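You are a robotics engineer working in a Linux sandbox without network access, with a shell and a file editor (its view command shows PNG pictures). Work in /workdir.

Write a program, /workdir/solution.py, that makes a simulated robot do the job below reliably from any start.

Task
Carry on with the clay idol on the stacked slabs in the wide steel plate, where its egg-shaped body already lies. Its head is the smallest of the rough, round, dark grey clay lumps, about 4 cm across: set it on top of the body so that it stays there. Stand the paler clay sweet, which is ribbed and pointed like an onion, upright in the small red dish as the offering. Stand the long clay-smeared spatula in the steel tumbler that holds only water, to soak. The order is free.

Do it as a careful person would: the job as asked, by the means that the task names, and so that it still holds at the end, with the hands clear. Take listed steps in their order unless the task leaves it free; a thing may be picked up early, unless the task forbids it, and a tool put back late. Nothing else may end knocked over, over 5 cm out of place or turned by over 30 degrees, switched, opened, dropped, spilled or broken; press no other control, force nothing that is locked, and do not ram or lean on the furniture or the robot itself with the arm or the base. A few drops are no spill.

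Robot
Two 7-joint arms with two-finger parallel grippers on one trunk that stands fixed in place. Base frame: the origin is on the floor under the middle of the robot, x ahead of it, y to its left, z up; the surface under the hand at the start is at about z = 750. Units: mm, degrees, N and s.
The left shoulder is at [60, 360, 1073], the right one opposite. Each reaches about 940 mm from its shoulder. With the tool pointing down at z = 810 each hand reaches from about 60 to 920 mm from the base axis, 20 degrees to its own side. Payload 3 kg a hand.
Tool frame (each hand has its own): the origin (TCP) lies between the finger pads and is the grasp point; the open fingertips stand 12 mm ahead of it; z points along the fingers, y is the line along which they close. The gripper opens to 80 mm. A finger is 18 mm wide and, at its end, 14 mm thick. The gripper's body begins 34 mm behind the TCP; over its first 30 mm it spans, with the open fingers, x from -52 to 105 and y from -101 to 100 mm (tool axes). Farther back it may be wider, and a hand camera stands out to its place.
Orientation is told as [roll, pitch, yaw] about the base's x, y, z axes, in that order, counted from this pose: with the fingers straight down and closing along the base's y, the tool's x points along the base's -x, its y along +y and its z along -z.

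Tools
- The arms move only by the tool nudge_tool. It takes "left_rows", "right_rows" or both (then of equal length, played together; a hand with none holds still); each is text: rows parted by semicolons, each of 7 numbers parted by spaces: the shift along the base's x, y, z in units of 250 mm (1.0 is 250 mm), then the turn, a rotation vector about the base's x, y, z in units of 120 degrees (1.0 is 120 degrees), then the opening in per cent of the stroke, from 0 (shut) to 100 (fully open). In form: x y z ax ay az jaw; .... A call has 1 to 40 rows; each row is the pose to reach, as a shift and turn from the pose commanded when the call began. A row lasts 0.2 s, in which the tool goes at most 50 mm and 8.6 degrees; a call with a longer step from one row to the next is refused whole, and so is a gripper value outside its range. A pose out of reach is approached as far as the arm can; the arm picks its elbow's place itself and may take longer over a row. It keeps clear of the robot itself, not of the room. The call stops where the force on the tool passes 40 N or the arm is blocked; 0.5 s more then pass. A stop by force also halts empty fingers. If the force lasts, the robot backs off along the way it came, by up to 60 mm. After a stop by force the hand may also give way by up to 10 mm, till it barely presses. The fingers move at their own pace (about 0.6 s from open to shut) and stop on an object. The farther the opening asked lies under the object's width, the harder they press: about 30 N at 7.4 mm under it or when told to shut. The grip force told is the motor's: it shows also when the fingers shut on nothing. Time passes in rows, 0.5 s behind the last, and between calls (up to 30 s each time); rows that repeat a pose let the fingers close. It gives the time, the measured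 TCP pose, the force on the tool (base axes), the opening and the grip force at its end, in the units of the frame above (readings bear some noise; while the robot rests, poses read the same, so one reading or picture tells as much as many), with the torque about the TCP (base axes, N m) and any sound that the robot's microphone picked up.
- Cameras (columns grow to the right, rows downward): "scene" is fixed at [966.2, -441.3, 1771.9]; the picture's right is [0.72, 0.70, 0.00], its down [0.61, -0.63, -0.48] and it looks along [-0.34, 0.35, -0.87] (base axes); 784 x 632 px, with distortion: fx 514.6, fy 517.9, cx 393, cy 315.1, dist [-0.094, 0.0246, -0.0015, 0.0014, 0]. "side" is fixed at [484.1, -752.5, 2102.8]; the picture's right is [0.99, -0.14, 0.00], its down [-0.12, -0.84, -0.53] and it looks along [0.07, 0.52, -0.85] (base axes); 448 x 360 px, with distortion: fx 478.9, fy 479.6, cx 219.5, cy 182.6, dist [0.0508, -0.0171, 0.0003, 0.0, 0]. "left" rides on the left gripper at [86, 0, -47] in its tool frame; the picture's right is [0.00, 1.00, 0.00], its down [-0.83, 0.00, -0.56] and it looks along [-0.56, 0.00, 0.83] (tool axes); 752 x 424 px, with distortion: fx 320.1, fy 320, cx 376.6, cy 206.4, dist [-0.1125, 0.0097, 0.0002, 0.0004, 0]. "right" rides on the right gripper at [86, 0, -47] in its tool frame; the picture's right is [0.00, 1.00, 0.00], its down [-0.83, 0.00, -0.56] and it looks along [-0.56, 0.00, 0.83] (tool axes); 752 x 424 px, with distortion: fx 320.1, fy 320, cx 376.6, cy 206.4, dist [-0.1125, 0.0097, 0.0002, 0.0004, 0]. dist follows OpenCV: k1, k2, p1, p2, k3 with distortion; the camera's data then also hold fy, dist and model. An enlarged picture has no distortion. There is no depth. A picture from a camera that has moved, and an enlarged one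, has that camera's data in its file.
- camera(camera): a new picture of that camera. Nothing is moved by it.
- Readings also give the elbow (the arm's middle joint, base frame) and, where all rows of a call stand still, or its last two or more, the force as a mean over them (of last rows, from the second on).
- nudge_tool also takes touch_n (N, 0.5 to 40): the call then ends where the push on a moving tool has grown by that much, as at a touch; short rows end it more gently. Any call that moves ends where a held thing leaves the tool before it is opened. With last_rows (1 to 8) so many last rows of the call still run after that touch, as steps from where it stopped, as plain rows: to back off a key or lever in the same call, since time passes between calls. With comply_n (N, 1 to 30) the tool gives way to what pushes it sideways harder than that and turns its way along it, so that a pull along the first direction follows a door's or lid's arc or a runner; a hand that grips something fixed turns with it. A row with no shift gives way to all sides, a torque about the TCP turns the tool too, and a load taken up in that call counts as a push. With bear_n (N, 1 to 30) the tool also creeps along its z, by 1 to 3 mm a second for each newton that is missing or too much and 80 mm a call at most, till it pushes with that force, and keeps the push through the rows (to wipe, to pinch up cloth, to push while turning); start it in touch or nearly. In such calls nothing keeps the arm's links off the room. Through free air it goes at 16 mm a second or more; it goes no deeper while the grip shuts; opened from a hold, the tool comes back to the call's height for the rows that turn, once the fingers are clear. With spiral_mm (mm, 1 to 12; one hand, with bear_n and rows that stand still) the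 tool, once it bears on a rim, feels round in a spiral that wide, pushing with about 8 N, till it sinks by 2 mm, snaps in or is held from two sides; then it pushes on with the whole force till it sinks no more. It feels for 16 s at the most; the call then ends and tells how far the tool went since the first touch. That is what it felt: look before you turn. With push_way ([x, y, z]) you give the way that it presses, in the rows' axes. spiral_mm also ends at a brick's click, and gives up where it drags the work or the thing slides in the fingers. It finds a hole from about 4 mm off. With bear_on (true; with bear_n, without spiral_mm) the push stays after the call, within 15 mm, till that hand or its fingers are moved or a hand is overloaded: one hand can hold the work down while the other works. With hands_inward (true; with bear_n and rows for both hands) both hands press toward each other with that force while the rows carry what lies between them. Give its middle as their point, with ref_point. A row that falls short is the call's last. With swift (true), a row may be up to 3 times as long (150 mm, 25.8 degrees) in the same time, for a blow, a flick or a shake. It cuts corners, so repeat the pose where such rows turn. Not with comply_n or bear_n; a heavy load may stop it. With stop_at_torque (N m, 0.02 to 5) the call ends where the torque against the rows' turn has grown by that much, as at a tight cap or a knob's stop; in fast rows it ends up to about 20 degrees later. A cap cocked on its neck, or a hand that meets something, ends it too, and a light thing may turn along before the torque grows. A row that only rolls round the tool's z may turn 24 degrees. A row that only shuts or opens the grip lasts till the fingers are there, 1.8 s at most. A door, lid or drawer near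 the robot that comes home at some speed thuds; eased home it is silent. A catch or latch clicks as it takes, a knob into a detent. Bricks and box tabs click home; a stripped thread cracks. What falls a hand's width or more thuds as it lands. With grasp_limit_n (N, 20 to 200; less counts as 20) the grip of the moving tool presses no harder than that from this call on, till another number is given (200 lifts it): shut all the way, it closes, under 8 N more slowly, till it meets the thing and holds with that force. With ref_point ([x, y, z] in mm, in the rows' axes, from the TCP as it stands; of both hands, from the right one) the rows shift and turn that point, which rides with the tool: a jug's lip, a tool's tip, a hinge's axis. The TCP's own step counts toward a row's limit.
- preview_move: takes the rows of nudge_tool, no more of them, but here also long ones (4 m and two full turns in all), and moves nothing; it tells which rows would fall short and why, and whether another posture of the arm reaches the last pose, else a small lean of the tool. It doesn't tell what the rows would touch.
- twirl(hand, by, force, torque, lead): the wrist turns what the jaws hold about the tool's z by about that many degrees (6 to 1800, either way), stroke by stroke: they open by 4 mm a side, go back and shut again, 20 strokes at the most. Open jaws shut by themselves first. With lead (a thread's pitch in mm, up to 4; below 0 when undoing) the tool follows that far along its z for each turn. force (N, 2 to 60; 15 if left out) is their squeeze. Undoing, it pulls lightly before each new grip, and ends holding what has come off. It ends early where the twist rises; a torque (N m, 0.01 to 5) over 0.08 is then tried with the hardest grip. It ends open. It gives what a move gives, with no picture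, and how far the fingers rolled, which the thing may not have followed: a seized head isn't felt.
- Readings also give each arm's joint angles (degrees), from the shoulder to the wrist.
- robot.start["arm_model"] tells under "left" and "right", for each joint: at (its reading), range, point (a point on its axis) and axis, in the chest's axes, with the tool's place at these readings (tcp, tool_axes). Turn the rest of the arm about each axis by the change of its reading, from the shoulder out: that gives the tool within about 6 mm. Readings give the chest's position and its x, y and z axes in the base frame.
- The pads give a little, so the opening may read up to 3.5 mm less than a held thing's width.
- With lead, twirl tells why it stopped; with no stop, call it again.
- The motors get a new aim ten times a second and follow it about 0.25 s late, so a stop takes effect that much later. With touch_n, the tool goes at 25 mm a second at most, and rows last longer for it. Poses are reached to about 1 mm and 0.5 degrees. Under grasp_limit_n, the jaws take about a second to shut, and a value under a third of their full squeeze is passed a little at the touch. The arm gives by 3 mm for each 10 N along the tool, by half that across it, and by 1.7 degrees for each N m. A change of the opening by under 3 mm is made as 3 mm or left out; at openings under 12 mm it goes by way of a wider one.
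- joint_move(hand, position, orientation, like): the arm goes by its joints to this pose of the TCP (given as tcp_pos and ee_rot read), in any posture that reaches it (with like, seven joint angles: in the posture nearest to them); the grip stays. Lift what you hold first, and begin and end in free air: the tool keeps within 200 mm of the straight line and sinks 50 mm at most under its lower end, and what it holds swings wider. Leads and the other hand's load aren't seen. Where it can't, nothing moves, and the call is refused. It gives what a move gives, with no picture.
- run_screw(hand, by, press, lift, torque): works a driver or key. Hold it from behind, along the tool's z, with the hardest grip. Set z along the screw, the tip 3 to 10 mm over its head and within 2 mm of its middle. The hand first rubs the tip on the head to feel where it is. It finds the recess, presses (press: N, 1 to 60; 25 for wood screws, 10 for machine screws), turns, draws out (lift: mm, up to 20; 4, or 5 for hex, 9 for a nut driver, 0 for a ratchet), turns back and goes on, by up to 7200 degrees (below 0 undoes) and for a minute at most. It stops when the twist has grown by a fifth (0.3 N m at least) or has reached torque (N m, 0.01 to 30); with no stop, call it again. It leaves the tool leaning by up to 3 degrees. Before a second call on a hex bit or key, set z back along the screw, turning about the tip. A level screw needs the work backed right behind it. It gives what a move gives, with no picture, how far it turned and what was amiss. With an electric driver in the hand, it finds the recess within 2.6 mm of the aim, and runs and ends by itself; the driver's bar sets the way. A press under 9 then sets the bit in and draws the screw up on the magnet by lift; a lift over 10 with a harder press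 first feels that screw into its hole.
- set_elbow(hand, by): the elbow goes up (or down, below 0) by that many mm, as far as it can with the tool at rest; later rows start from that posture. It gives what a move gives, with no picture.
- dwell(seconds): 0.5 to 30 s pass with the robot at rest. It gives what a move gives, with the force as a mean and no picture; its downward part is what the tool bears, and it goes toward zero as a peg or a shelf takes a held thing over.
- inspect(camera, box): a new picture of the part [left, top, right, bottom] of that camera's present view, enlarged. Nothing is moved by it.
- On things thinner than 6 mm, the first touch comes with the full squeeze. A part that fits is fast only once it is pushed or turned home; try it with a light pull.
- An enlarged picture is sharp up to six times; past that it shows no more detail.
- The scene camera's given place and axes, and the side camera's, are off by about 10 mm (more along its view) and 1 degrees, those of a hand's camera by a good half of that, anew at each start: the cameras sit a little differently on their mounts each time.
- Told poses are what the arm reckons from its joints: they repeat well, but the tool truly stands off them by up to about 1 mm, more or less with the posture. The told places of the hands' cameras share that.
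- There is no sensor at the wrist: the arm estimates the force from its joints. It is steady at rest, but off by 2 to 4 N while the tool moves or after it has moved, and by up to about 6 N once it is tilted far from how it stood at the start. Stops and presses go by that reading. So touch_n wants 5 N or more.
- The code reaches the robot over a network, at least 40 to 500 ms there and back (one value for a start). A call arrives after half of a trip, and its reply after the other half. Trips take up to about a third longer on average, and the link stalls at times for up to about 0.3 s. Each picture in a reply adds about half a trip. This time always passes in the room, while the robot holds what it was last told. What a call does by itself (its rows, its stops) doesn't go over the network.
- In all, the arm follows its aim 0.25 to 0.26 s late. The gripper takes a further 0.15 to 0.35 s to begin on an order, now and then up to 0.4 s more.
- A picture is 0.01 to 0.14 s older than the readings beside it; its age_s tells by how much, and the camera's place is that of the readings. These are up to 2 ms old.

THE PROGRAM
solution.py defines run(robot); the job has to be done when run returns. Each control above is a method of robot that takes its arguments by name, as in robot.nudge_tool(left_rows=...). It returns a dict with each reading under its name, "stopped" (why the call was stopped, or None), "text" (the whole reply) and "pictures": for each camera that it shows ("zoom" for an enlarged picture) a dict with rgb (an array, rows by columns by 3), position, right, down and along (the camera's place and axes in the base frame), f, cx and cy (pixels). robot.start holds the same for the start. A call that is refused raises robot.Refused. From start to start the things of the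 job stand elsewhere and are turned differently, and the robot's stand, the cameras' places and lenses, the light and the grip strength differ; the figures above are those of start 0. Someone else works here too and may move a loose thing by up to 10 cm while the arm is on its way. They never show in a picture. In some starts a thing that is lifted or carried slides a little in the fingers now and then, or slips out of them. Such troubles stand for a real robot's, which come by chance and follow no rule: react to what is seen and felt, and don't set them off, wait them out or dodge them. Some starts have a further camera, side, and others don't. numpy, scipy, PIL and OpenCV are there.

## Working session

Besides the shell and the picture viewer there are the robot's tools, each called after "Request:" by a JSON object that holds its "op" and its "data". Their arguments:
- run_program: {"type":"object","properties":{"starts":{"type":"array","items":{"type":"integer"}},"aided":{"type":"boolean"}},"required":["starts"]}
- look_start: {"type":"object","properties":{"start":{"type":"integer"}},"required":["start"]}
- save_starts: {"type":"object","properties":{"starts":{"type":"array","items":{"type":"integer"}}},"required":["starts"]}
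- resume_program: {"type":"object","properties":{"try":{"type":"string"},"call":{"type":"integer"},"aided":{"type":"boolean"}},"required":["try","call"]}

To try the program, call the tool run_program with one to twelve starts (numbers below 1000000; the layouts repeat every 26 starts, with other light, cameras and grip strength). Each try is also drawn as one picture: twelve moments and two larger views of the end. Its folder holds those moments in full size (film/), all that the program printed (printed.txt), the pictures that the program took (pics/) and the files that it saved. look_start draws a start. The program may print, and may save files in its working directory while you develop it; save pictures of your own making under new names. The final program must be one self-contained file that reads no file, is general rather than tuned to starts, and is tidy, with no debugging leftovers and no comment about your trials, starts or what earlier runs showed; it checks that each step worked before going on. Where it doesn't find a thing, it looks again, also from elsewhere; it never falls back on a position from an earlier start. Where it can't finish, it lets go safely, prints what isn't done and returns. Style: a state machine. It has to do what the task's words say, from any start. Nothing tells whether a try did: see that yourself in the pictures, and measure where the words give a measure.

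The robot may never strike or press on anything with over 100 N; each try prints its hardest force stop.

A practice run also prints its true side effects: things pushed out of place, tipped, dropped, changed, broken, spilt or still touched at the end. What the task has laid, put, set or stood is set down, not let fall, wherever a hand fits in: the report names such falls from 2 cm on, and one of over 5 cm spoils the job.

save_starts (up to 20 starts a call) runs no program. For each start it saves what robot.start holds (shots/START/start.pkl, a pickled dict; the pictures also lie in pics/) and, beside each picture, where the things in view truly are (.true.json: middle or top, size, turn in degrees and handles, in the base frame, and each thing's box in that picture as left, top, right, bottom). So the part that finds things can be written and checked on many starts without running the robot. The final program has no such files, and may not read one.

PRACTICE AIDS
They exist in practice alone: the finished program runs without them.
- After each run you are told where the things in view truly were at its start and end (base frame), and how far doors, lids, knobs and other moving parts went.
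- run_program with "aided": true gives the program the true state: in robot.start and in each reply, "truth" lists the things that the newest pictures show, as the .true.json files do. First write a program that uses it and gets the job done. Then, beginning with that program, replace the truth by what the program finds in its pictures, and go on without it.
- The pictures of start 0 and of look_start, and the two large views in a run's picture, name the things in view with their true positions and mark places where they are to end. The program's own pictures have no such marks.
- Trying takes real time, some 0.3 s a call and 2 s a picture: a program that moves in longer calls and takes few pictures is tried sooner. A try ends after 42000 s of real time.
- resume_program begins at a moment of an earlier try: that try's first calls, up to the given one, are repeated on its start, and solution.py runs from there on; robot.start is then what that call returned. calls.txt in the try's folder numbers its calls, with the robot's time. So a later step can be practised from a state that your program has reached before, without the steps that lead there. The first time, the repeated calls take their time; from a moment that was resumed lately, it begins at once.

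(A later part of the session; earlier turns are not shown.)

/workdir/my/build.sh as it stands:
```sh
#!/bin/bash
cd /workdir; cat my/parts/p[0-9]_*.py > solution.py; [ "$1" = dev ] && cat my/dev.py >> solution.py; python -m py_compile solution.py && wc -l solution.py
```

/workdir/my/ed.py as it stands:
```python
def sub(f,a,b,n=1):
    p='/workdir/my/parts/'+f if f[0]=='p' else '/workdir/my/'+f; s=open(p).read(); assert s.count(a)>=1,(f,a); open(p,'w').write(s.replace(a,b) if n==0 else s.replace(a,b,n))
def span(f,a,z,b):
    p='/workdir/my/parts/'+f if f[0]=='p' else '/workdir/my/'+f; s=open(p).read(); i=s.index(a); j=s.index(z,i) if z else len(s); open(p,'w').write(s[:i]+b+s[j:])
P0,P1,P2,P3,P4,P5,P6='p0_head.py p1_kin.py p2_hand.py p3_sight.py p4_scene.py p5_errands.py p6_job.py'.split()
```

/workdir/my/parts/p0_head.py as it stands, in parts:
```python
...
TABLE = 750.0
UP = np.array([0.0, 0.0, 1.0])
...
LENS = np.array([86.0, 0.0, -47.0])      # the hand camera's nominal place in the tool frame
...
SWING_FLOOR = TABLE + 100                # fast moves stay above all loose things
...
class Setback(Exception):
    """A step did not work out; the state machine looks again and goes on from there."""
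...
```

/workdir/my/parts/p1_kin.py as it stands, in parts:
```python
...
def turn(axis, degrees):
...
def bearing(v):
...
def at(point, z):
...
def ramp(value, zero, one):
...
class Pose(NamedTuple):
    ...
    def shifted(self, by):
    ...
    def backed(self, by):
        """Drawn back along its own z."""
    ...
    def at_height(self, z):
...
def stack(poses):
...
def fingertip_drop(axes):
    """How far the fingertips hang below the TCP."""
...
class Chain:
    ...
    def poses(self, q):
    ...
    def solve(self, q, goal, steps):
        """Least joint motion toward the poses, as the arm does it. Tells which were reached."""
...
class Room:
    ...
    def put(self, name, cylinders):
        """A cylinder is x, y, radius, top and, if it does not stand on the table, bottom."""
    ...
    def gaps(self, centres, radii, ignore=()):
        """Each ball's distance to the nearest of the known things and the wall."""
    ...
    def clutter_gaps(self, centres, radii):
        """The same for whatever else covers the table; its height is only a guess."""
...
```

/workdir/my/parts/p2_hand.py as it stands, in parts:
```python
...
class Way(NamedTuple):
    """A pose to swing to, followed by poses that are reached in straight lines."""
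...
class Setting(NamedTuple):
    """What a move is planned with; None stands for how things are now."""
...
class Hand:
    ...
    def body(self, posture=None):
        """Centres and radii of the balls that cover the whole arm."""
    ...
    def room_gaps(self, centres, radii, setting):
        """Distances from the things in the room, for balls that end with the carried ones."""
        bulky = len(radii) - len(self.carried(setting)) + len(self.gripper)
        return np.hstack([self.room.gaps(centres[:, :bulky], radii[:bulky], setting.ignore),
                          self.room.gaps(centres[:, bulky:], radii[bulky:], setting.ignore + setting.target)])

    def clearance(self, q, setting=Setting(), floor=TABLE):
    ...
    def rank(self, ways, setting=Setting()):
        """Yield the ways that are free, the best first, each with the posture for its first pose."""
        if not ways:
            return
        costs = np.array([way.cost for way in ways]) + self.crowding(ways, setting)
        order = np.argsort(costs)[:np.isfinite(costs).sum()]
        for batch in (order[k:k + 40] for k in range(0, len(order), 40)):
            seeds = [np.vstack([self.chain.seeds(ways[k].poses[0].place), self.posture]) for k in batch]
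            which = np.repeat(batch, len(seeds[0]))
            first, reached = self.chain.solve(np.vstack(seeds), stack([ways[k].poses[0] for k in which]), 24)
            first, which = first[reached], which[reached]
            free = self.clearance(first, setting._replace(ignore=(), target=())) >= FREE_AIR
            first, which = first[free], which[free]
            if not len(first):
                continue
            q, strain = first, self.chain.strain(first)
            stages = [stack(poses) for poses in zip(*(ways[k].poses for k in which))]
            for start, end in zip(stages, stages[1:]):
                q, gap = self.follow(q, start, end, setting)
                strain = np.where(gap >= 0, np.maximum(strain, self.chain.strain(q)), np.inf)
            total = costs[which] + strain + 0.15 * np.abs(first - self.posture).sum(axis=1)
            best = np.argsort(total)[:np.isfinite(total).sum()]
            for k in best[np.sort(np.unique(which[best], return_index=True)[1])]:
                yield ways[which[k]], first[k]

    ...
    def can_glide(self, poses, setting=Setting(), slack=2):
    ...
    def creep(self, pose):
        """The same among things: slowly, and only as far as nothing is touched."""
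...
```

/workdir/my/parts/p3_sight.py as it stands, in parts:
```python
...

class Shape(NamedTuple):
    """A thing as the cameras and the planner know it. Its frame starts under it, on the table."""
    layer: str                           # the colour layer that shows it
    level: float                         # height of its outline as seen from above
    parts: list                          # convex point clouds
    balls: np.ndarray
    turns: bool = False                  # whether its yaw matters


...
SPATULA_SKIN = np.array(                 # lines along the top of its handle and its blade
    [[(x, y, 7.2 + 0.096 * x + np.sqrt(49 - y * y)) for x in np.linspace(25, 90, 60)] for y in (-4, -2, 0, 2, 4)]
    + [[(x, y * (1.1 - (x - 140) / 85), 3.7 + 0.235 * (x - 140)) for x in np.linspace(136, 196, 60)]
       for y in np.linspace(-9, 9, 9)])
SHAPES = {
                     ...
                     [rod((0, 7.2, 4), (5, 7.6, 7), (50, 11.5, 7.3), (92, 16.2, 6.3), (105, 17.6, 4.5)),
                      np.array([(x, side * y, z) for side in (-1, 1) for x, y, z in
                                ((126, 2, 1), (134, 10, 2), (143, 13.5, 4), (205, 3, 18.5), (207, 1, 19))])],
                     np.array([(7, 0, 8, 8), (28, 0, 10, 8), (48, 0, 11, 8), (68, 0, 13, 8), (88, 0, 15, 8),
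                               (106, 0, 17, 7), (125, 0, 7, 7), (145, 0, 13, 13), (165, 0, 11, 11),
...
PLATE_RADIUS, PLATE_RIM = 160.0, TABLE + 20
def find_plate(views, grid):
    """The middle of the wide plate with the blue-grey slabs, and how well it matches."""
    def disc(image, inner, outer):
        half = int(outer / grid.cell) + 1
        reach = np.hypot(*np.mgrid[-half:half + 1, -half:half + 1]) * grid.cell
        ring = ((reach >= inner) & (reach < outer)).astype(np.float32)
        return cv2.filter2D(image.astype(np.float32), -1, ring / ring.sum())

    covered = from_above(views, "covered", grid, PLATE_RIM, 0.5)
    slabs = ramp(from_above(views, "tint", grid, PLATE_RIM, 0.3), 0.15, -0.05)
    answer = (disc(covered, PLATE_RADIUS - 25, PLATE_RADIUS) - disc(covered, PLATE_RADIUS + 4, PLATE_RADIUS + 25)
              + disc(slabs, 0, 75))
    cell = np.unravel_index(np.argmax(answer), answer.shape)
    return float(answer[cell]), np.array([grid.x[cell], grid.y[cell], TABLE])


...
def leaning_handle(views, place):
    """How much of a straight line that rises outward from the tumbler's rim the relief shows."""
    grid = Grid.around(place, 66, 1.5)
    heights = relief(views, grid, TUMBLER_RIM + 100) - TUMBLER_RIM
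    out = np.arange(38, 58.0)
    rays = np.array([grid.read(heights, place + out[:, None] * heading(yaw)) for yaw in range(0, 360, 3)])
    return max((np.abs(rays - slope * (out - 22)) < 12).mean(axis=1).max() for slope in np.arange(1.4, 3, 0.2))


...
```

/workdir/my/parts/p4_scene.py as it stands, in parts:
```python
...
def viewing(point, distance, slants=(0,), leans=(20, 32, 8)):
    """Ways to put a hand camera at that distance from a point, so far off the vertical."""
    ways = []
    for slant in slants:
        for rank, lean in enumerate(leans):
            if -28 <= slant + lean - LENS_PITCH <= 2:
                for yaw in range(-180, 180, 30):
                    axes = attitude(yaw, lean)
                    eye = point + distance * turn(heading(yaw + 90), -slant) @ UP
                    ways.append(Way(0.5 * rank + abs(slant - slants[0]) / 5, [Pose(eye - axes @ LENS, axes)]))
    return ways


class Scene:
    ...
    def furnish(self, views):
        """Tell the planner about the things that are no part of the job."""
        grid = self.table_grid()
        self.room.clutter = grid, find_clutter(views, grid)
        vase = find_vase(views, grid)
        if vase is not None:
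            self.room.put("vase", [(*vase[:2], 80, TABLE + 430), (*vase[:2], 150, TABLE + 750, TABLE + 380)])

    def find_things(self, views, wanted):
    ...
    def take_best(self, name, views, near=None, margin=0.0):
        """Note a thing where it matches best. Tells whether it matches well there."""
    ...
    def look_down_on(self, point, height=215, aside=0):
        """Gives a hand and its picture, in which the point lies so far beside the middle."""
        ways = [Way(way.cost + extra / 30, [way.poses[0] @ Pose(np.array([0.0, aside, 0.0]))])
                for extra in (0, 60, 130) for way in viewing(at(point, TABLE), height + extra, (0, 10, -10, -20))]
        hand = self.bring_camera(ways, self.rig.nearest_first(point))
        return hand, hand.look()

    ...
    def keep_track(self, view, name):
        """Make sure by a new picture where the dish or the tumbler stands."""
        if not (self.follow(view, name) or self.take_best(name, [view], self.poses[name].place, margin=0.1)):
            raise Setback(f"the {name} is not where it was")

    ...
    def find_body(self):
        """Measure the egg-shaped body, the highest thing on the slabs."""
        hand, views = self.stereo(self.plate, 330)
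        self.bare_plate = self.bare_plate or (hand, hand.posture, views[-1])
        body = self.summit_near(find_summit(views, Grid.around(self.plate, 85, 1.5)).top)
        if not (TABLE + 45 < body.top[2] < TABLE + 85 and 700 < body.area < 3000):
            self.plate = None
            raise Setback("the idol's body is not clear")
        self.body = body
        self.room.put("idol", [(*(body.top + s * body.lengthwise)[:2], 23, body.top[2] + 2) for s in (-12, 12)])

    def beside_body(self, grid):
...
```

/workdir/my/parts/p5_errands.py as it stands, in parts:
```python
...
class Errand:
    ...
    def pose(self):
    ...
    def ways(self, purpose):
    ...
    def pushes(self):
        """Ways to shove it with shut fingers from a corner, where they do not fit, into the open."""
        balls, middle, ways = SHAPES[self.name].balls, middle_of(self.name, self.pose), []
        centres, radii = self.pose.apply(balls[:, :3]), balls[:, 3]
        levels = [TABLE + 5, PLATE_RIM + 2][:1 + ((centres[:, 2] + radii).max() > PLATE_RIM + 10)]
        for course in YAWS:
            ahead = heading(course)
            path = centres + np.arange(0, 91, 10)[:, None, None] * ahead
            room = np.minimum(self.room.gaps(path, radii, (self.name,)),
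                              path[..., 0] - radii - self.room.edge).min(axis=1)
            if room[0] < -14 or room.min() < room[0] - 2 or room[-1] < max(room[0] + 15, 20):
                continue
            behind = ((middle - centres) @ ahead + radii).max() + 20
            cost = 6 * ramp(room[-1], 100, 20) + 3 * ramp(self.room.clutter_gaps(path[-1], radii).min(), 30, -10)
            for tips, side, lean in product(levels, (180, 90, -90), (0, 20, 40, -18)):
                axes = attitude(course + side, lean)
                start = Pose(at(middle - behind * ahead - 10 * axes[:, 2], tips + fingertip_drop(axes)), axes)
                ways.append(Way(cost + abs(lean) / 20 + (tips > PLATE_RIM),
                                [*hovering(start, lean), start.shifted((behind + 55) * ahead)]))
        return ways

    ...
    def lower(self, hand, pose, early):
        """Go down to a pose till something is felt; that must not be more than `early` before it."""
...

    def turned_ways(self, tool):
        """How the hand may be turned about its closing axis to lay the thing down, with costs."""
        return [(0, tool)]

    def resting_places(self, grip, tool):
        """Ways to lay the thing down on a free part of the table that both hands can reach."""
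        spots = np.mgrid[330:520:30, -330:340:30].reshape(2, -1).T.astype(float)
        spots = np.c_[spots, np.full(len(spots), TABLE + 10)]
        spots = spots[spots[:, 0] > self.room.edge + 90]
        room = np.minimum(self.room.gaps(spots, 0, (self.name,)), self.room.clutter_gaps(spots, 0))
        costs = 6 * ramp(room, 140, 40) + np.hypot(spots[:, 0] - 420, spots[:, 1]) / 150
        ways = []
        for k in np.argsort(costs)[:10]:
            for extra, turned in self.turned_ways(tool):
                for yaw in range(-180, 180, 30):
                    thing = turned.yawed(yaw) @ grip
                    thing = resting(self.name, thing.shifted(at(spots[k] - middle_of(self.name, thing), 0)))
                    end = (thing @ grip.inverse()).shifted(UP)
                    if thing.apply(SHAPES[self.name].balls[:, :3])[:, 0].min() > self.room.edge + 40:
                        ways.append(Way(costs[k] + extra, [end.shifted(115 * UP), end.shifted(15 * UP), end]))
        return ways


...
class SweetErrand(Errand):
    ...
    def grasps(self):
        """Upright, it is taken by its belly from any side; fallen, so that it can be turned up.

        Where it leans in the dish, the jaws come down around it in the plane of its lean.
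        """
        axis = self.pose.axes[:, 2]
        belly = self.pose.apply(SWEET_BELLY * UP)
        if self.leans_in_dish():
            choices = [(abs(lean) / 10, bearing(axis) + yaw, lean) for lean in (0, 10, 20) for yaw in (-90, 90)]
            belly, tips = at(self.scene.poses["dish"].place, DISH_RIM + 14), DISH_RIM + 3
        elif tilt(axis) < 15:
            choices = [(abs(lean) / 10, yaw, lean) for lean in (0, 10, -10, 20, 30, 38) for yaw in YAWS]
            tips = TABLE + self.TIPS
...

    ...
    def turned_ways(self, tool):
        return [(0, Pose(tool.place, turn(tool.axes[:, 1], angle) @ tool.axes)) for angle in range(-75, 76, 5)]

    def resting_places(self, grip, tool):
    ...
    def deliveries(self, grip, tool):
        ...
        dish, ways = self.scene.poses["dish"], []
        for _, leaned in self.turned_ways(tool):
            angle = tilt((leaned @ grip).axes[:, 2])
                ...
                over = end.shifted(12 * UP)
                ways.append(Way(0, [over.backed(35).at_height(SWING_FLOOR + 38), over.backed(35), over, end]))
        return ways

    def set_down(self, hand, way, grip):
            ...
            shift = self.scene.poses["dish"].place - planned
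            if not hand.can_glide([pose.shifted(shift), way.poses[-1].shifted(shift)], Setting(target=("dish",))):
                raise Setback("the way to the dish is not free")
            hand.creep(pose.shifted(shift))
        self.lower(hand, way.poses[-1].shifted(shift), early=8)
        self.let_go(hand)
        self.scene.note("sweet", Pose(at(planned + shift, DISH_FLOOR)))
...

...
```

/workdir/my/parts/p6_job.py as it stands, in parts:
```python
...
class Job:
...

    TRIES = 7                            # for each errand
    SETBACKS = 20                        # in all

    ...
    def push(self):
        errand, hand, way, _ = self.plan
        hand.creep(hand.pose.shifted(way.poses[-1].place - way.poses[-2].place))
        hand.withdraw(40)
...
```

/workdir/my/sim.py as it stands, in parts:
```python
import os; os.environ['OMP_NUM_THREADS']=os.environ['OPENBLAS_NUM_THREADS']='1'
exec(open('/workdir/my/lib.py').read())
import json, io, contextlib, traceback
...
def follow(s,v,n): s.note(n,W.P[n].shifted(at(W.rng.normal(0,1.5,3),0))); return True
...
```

```bash
cd /workdir; cat > /tmp/e.py <<'EOF'
import sys; sys.path.insert(0,'/workdir/my')
from ed import *
sub(P2,'''        return np.hstack([self.room.gaps(centres[:, :bulky], radii[:bulky], setting.ignore),
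                          self.room.gaps(centres[:, bulky:], radii[bulky:], setting.ignore + setting.target)])
''','''        near = setting.ignore + setting.target
        return np.hstack([self.room.gaps(centres[:, :bulky], radii[:bulky], setting.ignore),
                          self.room.gaps(centres[:, bulky:], radii[bulky:], near)])
''')
sub(P2,'''            first, reached = self.chain.solve(np.vstack(seeds), stack([ways[k].poses[0] for k in which]), 24)
''','''            goals = stack([ways[k].poses[0] for k in which])
            first, reached = self.chain.solve(np.vstack(seeds), goals, 24)
''')
sub(P3,'''    [[(x, y, 7.2 + 0.096 * x + np.sqrt(49 - y * y)) for x in np.linspace(25, 90, 60)] for y in (-4, -2, 0, 2, 4)]
''','''    [[(x, y, 7.2 + 0.096 * x + np.sqrt(49 - y * y)) for x in np.linspace(25, 90, 60)]
     for y in (-4, -2, 0, 2, 4)]
''')
sub(P3,'''                      np.array([(x, side * y, z) for side in (-1, 1) for x, y, z in
                                ((126, 2, 1), (134, 10, 2), (143, 13.5, 4), (205, 3, 18.5), (207, 1, 19))])],
''','''                      mirrored((126, 2, 1), (134, 10, 2), (143, 13.5, 4), (205, 3, 18.5), (207, 1, 19))],
''')
sub(P3,'''class Shape(NamedTuple):''','''def mirrored(*points):
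    """The points of one half of a thing, with those of the other half."""
    return np.array([(x, side * y, z) for side in (-1, 1) for x, y, z in points])


class Shape(NamedTuple):''')
sub(P3,'''    answer = (disc(covered, PLATE_RADIUS - 25, PLATE_RADIUS) - disc(covered, PLATE_RADIUS + 4, PLATE_RADIUS + 25)
              + disc(slabs, 0, 75))
''','''    answer = (disc(slabs, 0, 75) + disc(covered, PLATE_RADIUS - 25, PLATE_RADIUS)
              - disc(covered, PLATE_RADIUS + 4, PLATE_RADIUS + 25))
''')
sub(P3,'''    return max((np.abs(rays - slope * (out - 22)) < 12).mean(axis=1).max() for slope in np.arange(1.4, 3, 0.2))
''','''    lines = [slope * (out - 22) for slope in np.arange(1.4, 3, 0.2)]
    return max((np.abs(rays - line) < 12).mean(axis=1).max() for line in lines)
''')
sub(P4,'''                    ways.append(Way(0.5 * rank + abs(slant - slants[0]) / 5, [Pose(eye - axes @ LENS, axes)]))
''','''                    cost = 0.5 * rank + abs(slant - slants[0]) / 5
                    ways.append(Way(cost, [Pose(eye - axes @ LENS, axes)]))
''')
sub(P4,'''            self.room.put("vase", [(*vase[:2], 80, TABLE + 430), (*vase[:2], 150, TABLE + 750, TABLE + 380)])
''','''            flowers = (*vase[:2], 150, TABLE + 750, TABLE + 380)
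            self.room.put("vase", [(*vase[:2], 80, TABLE + 430), flowers])
''')
sub(P4,'''                for extra in (0, 60, 130) for way in viewing(at(point, TABLE), height + extra, (0, 10, -10, -20))]
''','''                for extra in (0, 60, 130)
                for way in viewing(at(point, TABLE), height + extra, (0, 10, -10, -20))]
''')
sub(P4,'''        if not (self.follow(view, name) or self.take_best(name, [view], self.poses[name].place, margin=0.1)):
''','''        place = self.poses[name].place
        if not (self.follow(view, name) or self.take_best(name, [view], place, margin=0.1)):
''')
sub(P4,'''        self.room.put("idol", [(*(body.top + s * body.lengthwise)[:2], 23, body.top[2] + 2) for s in (-12, 12)])
''','''        ends = [body.top + s * body.lengthwise for s in (-12, 12)]
        self.room.put("idol", [(x, y, 23, top + 2) for x, y, top in ends])
''')
sub(P5,'''            cost = 6 * ramp(room[-1], 100, 20) + 3 * ramp(self.room.clutter_gaps(path[-1], radii).min(), 30, -10)
''','''            clutter = self.room.clutter_gaps(path[-1], radii).min()
            cost = 6 * ramp(room[-1], 100, 20) + 3 * ramp(clutter, 30, -10)
''')
sub(P5,'''                start = Pose(at(middle - behind * ahead - 10 * axes[:, 2], tips + fingertip_drop(axes)), axes)
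''','''                place = middle - behind * ahead - 10 * axes[:, 2]
                start = Pose(at(place, tips + fingertip_drop(axes)), axes)
''')
sub(P5,'''                        ways.append(Way(costs[k] + extra, [end.shifted(115 * UP), end.shifted(15 * UP), end]))
''','''                        ways.append(Way(costs[k] + extra, [end.shifted(up * UP) for up in (115, 15, 0)]))
''')
sub(P5,'''            choices = [(abs(lean) / 10, bearing(axis) + yaw, lean) for lean in (0, 10, 20) for yaw in (-90, 90)]
''','''            choices = [(lean / 10, bearing(axis) + yaw, lean) for lean in (0, 10, 20) for yaw in (-90, 90)]
''')
sub(P5,'''        return [(0, Pose(tool.place, turn(tool.axes[:, 1], angle) @ tool.axes)) for angle in range(-75, 76, 5)]
''','''        return [tool @ Pose(np.zeros(3), turn([0, 1, 0], angle)) for angle in range(-75, 76, 5)]
''')
sub(P5,'''        """How the hand may be turned about its closing axis to lay the thing down, with costs."""
        return [(0, tool)]
''','''        """How the hand may be turned about its closing axis to lay the thing down."""
        return [tool]
''')
sub(P5,'for extra, turned in self.turned_ways(tool):','for turned in self.turned_ways(tool):')
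sub(P5,'Way(costs[k] + extra, [end','Way(costs[k], [end')
sub(P5,'for _, leaned in self.turned_ways(tool):','for leaned in self.turned_ways(tool):')
sub(P5,'turned_ways','leanings',0)
sub(P5,'''                ways.append(Way(0, [over.backed(35).at_height(SWING_FLOOR + 38), over.backed(35), over, end]))
''','''                near = over.backed(35)
                ways.append(Way(0, [near.at_height(SWING_FLOOR + 38), near, over, end]))
''')
sub(P5,'''            if not hand.can_glide([pose.shifted(shift), way.poses[-1].shifted(shift)], Setting(target=("dish",))):
                raise Setback("the way to the dish is not free")
            hand.creep(pose.shifted(shift))
        self.lower(hand, way.poses[-1].shifted(shift), early=8)
''','''            end = way.poses[-1].shifted(shift)
            if not hand.can_glide([pose.shifted(shift), end], Setting(target=("dish",))):
                raise Setback("the way to the dish is not free")
            hand.creep(pose.shifted(shift))
        self.lower(hand, end, early=8)
''')
sub(P6,'        errand, hand, way, _ = self.plan\n        hand.creep(hand.pose.shifted(way','        hand, way = self.plan.hand, self.plan.grasp\n        hand.creep(hand.pose.shifted(way')
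sub(P6,'TRIES = 7                            #','TRIES = 10                           #')
sub(P6,'SETBACKS = 20 ','SETBACKS = 24 ')
EOF
python /tmp/e.py && my/build.sh dev && awk 'length>108 {print FILENAME": "FNR": "length": "$0}' my/parts/*.py; python my/unused.py; cat my/sim.py | head -120
```

```text
2158 solution.py
unused def __matmul__
unused arg set_down grip
unused arg set_down grip
unused arg deliveries tool
import os; os.environ['OMP_NUM_THREADS']=os.environ['OPENBLAS_NUM_THREADS']='1'
exec(open('/workdir/my/lib.py').read())
import json, io, contextlib, traceback
from multiprocessing import Pool
def truth(n):
    T={}
    for f in glob.glob(f'/workdir/shots/{n}/pics/*true.json'):
        for x in json.load(open(f))['things']: T[x['name']]=x
    return T
class W: pass
class Fake:
    class Refused(Exception): pass
    def __init__(s,n):
        s.start=pickle.load(open(f'/workdir/shots/{n}/start.pkl','rb')); s.ch={h:Chain(s.start,h) for h in('left','right')}
        s.q={h:np.radians(s.start[h+'_joint angles']) for h in s.ch}; s.w={h:80. for h in s.ch}; s.n=0; s.g={h:0 for h in s.ch}; s.held=None; s.high={}; s.carry=Counter()
    def out(s,stop=None):
        s.n+=1; r={'stopped':stop}
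        for h in s.ch:
            p=s.ch[h].pose(s.q[h]); r.update({h+'_tcp_pos':p.place,h+'_ee_rot':Rotation.from_matrix(p.axes@FINGERS_DOWN).as_euler('xyz',degrees=True),h+'_joint angles':np.degrees(s.q[h]),h+'_width':s.w[h],h+'_grip_force':s.g[h]})
        return r
    def joint_move(s,hand,position,orientation,like):
        if s.held and s.held[0]==hand:
            z=s.ch[hand].poses(np.linspace(s.q[hand],np.radians(like),10)).place[:,2].max(); s.high[s.held[1]]=max(s.high.get(s.held[1],0),round(z)); s.carry[s.held[1]]+=1
        s.q[hand]=np.radians(like); return s.out()
    def dwell(s,seconds): return s.out()
    def nudge_tool(s,left_rows=None,right_rows=None,**k):
        h='left' if left_rows else 'right'; rows=np.array([r.split() for r in (left_rows or right_rows).split(';')],float); c=s.ch[h]; p0=c.pose(s.q[h])
        assert np.linalg.norm(np.diff(np.vstack([np.zeros(7),rows])[:,:3],axis=0),axis=1).max()<=.2
        for r in rows:
            q,ok=c.solve(s.q[h][None],stack([Pose(p0.place+250*r[:3],Rotation.from_rotvec(120*r[3:6],degrees=True).as_matrix()@p0.axes)]),8); s.q[h]=q[0]
        if not ok[0]: print('SHORT')
        o=rows[-1,6]*.8; p=c.pose(s.q[h]); wid=dict(head=42,sweet=36,spatula=12)
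        if not s.held:
            for n in wid:
                if o<wid[n] and np.linalg.norm(W.P[n].apply(SHAPES[n].balls[:,:3])-p.place,axis=1).min()<20: s.held=(h,n,p.inverse()@W.P[n])
        s.w[h]=o; s.g[h]=0
        if s.held and s.held[0]==h:
            n=s.held[1]; W.P[n]=p@s.held[2]
            if o<wid[n]: s.w[h]=wid[n]; s.g[h]=20
            else:
                s.held=None; P=W.P[n]
                if n=='sweet': W.P[n]=Pose(at(P.apply(11*UP),P.place[2] if tilt(P.axes[:,2])<10 else TABLE)) if tilt(P.axes[:,2])<62 else resting(n,Pose(P.place,turn(UP,bearing(P.axes[:,2]))@turn([0,1,0],118)))
        return s.out()
class V0: width=80
Hand.look=lambda s:V0; Hand.zoom=lambda *a:V0
find_mount=lambda v:(1,np.zeros(4)); find_bounds=lambda v:W.bounds
def furnish(s,v):
    g=s.table_grid(); x,y=g.x-W.off[0],g.y-W.off[1]
    large=(g.distance(W.plate)<160)|(np.hypot(x-668,y-298)<54)|(np.hypot(x-680,y+625)<100)|(x>830)|((x>540)&(y>-512)&(y<-185))|(np.hypot(x-809,y-438)<100)|(g.y>W.bounds[1])|(g.x<W.bounds[0])
    s.room.clutter=g,(ndimage.distance_transform_edt(~large)-ndimage.distance_transform_edt(large))*g.cell
    v=W.vase; s.room.put("vase", [(*v[:2], 80, TABLE + 430), (*v[:2], 150, TABLE + 750, TABLE + 380)])
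Scene.furnish=furnish
def find_things(s,v,wanted):
    if s.plate is None: s.plate=W.plate; s.room.put("plate", [(*W.plate[:2], PLATE_RADIUS + 3, PLATE_RIM)]); s.room.put("idol", [(*W.plate[:2], 75, TABLE + 105)])
    for n in wanted-{'plate'}:
        if n=='head' and apart(W.P[n].place,W.plate)<160 or n=='spatula' and W.P[n].place[2]>800: continue
        s.look_down_on(W.P[n].place) if n in('head','sweet') else None; s.note(n,W.P[n])
    return set()
Scene.find_things=find_things
def follow(s,v,n): s.note(n,W.P[n].shifted(at(W.rng.normal(0,1.5,3),0))); return True
Scene.follow=follow; Scene.watch_neighbours=lambda *a:None; Scene.take_best=lambda s,n,*a,**k:follow(s,0,n)
def examine(s,p,w): s.look_down_on(p); s.note('sweet',W.P['sweet']); return w
Scene.examine=examine
def find_summit(v,g): return Summit(at(W.body,852 if apart(W.P['head'].place,W.body)<15 else 817),heading(0),1500,0,0)
leaning_handle=lambda v,p:float(W.P["spatula"].place[2]>800); rim_shine=lambda *a:1; find_again=lambda v,s:(1,np.zeros(3)); find_slide=lambda a,b,g:(1,g); match=lambda *a:1
def one(a):
    n,seed=a; T=truth(n); rng=W.rng=np.random.default_rng(seed*100+n); c=lambda k:at(TC(T,k),TABLE)
    W.body=c('body'); W.off=W.body-[730,6,0]; W.plate=W.body+[-9,19,0]; W.vase=at([809,438]+W.off[:2],0); W.bounds=(260+W.off[0],548+W.off[1])
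    ax=turn(UP,T[NAMES['spatula']]['yaw'])
    W.P=dict(head=Pose(c('head')),sweet=Pose(c('sweet')),dish=Pose(c('dish')),tumbler=Pose(c('tumbler')),spatula=Pose(c('spatula')-102*ax[:,0],ax)); note=''
    if seed in(3,4):
        c0,r0=(W.plate,179) if seed==3 else (W.P['tumbler'].place,54); a=bearing(W.P['sweet'].place-c0)+rng.uniform(-20,20); ax=turn(UP,a+rng.choice([-1,1])*rng.uniform(65,95))@turn([0,1,0],118)
        W.P['sweet']=resting('sweet',Pose(at(c0,TABLE)+r0*heading(a)-11.5*ax[:,2],ax))
    elif seed:
        for k in rng.choice(list(W.P),2,replace=False):
            for _ in range(100):
                P=W.P[k].shifted(heading(rng.uniform(0,360))*rng.uniform(50,100)); B=P.apply(SHAPES[k].balls[:,:3]); r=SHAPES[k].balls[:,3].max()
                if k=='sweet' and seed%2: P=resting(k,Pose(P.place,turn(UP,rng.uniform(0,360))@turn([0,1,0],118)))
                if B[:,0].min()>W.bounds[0]+r and B[:,1].max()<W.bounds[1]-r-5 and np.linalg.norm(B[:,:2]-W.plate[:2],axis=1).min()>165+r and all(np.linalg.norm(B[:,None,:2]-W.P[o].apply(SHAPES[o].balls[:,:3])[:,:2],axis=2).min()>r+SHAPES[o].balls[:,3].max()+20 for o in W.P if o!=k):
                    W.P[k]=P; note+=' '+k+('L' if tilt(P.axes[:,2])>5 else ''); break
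    R=Fake(n); buf=io.StringIO(); t0=time.process_time(); plans=[]; P0={k:p.place[:2].round().astype(int).tolist() for k,p in W.P.items()}
    with contextlib.redirect_stdout(buf):
        J=Job(R); ap=J.approach
        def approach(): p=J.plan; plans.append('%s:%s%s%d'%(p.errand.name[:2],p.hand.side[0],'' if p.purpose=='deliver' else '*'+p.purpose[0],round(tilt(-p.grasp.poses[-1].axes[:,2])))); return ap()
        J.approach=approach; pu=J.push
        def push(): n=J.plan.errand.name; d=J.plan.grasp.poses[-1].place-J.plan.grasp.poses[-2].place; W.P[n]=W.P[n].shifted(unit(d)*70); return pu()
        J.push=push
        try: J.run()
        except Exception: print('not done ERR',' '.join(traceback.format_exc().split()[-22:]))
    o=buf.getvalue().strip(); cnt=Counter(o.split('\n')) if o else {}
    return '%d/%d%s'%(n,seed,note),' '.join(plans),R.n,round(time.process_time()-t0),list(R.high.values()),list(R.carry.values()),[f'{v}x {k[11:] if k.startswith("setback") else k}' for k,v in cnt.items()],P0
if __name__=='__main__':
    jobs=[(n,s) for s in eval(sys.argv[2]) for n in eval(sys.argv[1])]; verbose=len(sys.argv)>3
    with Pool(2) as p:
        res=[]
        for r in p.imap(one,jobs):
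            res.append(r)
            if verbose or r[6]: print(*r[:7],r[7] if any('not done' in x for x in r[6]) else '',flush=True)
    print('n',len(res),'with setbacks',sum(bool(r[6]) for r in res),'not done',sum(any('not done' in x for x in r[6]) for r in res),'relays',sum('*' in r[1] for r in res),'cpu',np.mean([r[3] for r in res]).round(),max(r[3] for r in res))
```

```bash
cd /workdir; time python my/sim.py "range(0,26,4)" "[0,1]"
```

```text
24/1 tumbler spatula sw:r0 he:r30 97 14 [923, 929] [2, 3] ['1x not done: the spatula does not stand in the tumbler'] {'head': [445, -70], 'sweet': [306, 169], 'dish': [416, -300], 'tumbler': [418, -141], 'spatula': [452, 534]}
n 14 with setbacks 1 not done 1 relays 6 cpu 23.0 29
real	2m53.652s
user	5m27.351s
sys	0m0.460s
```

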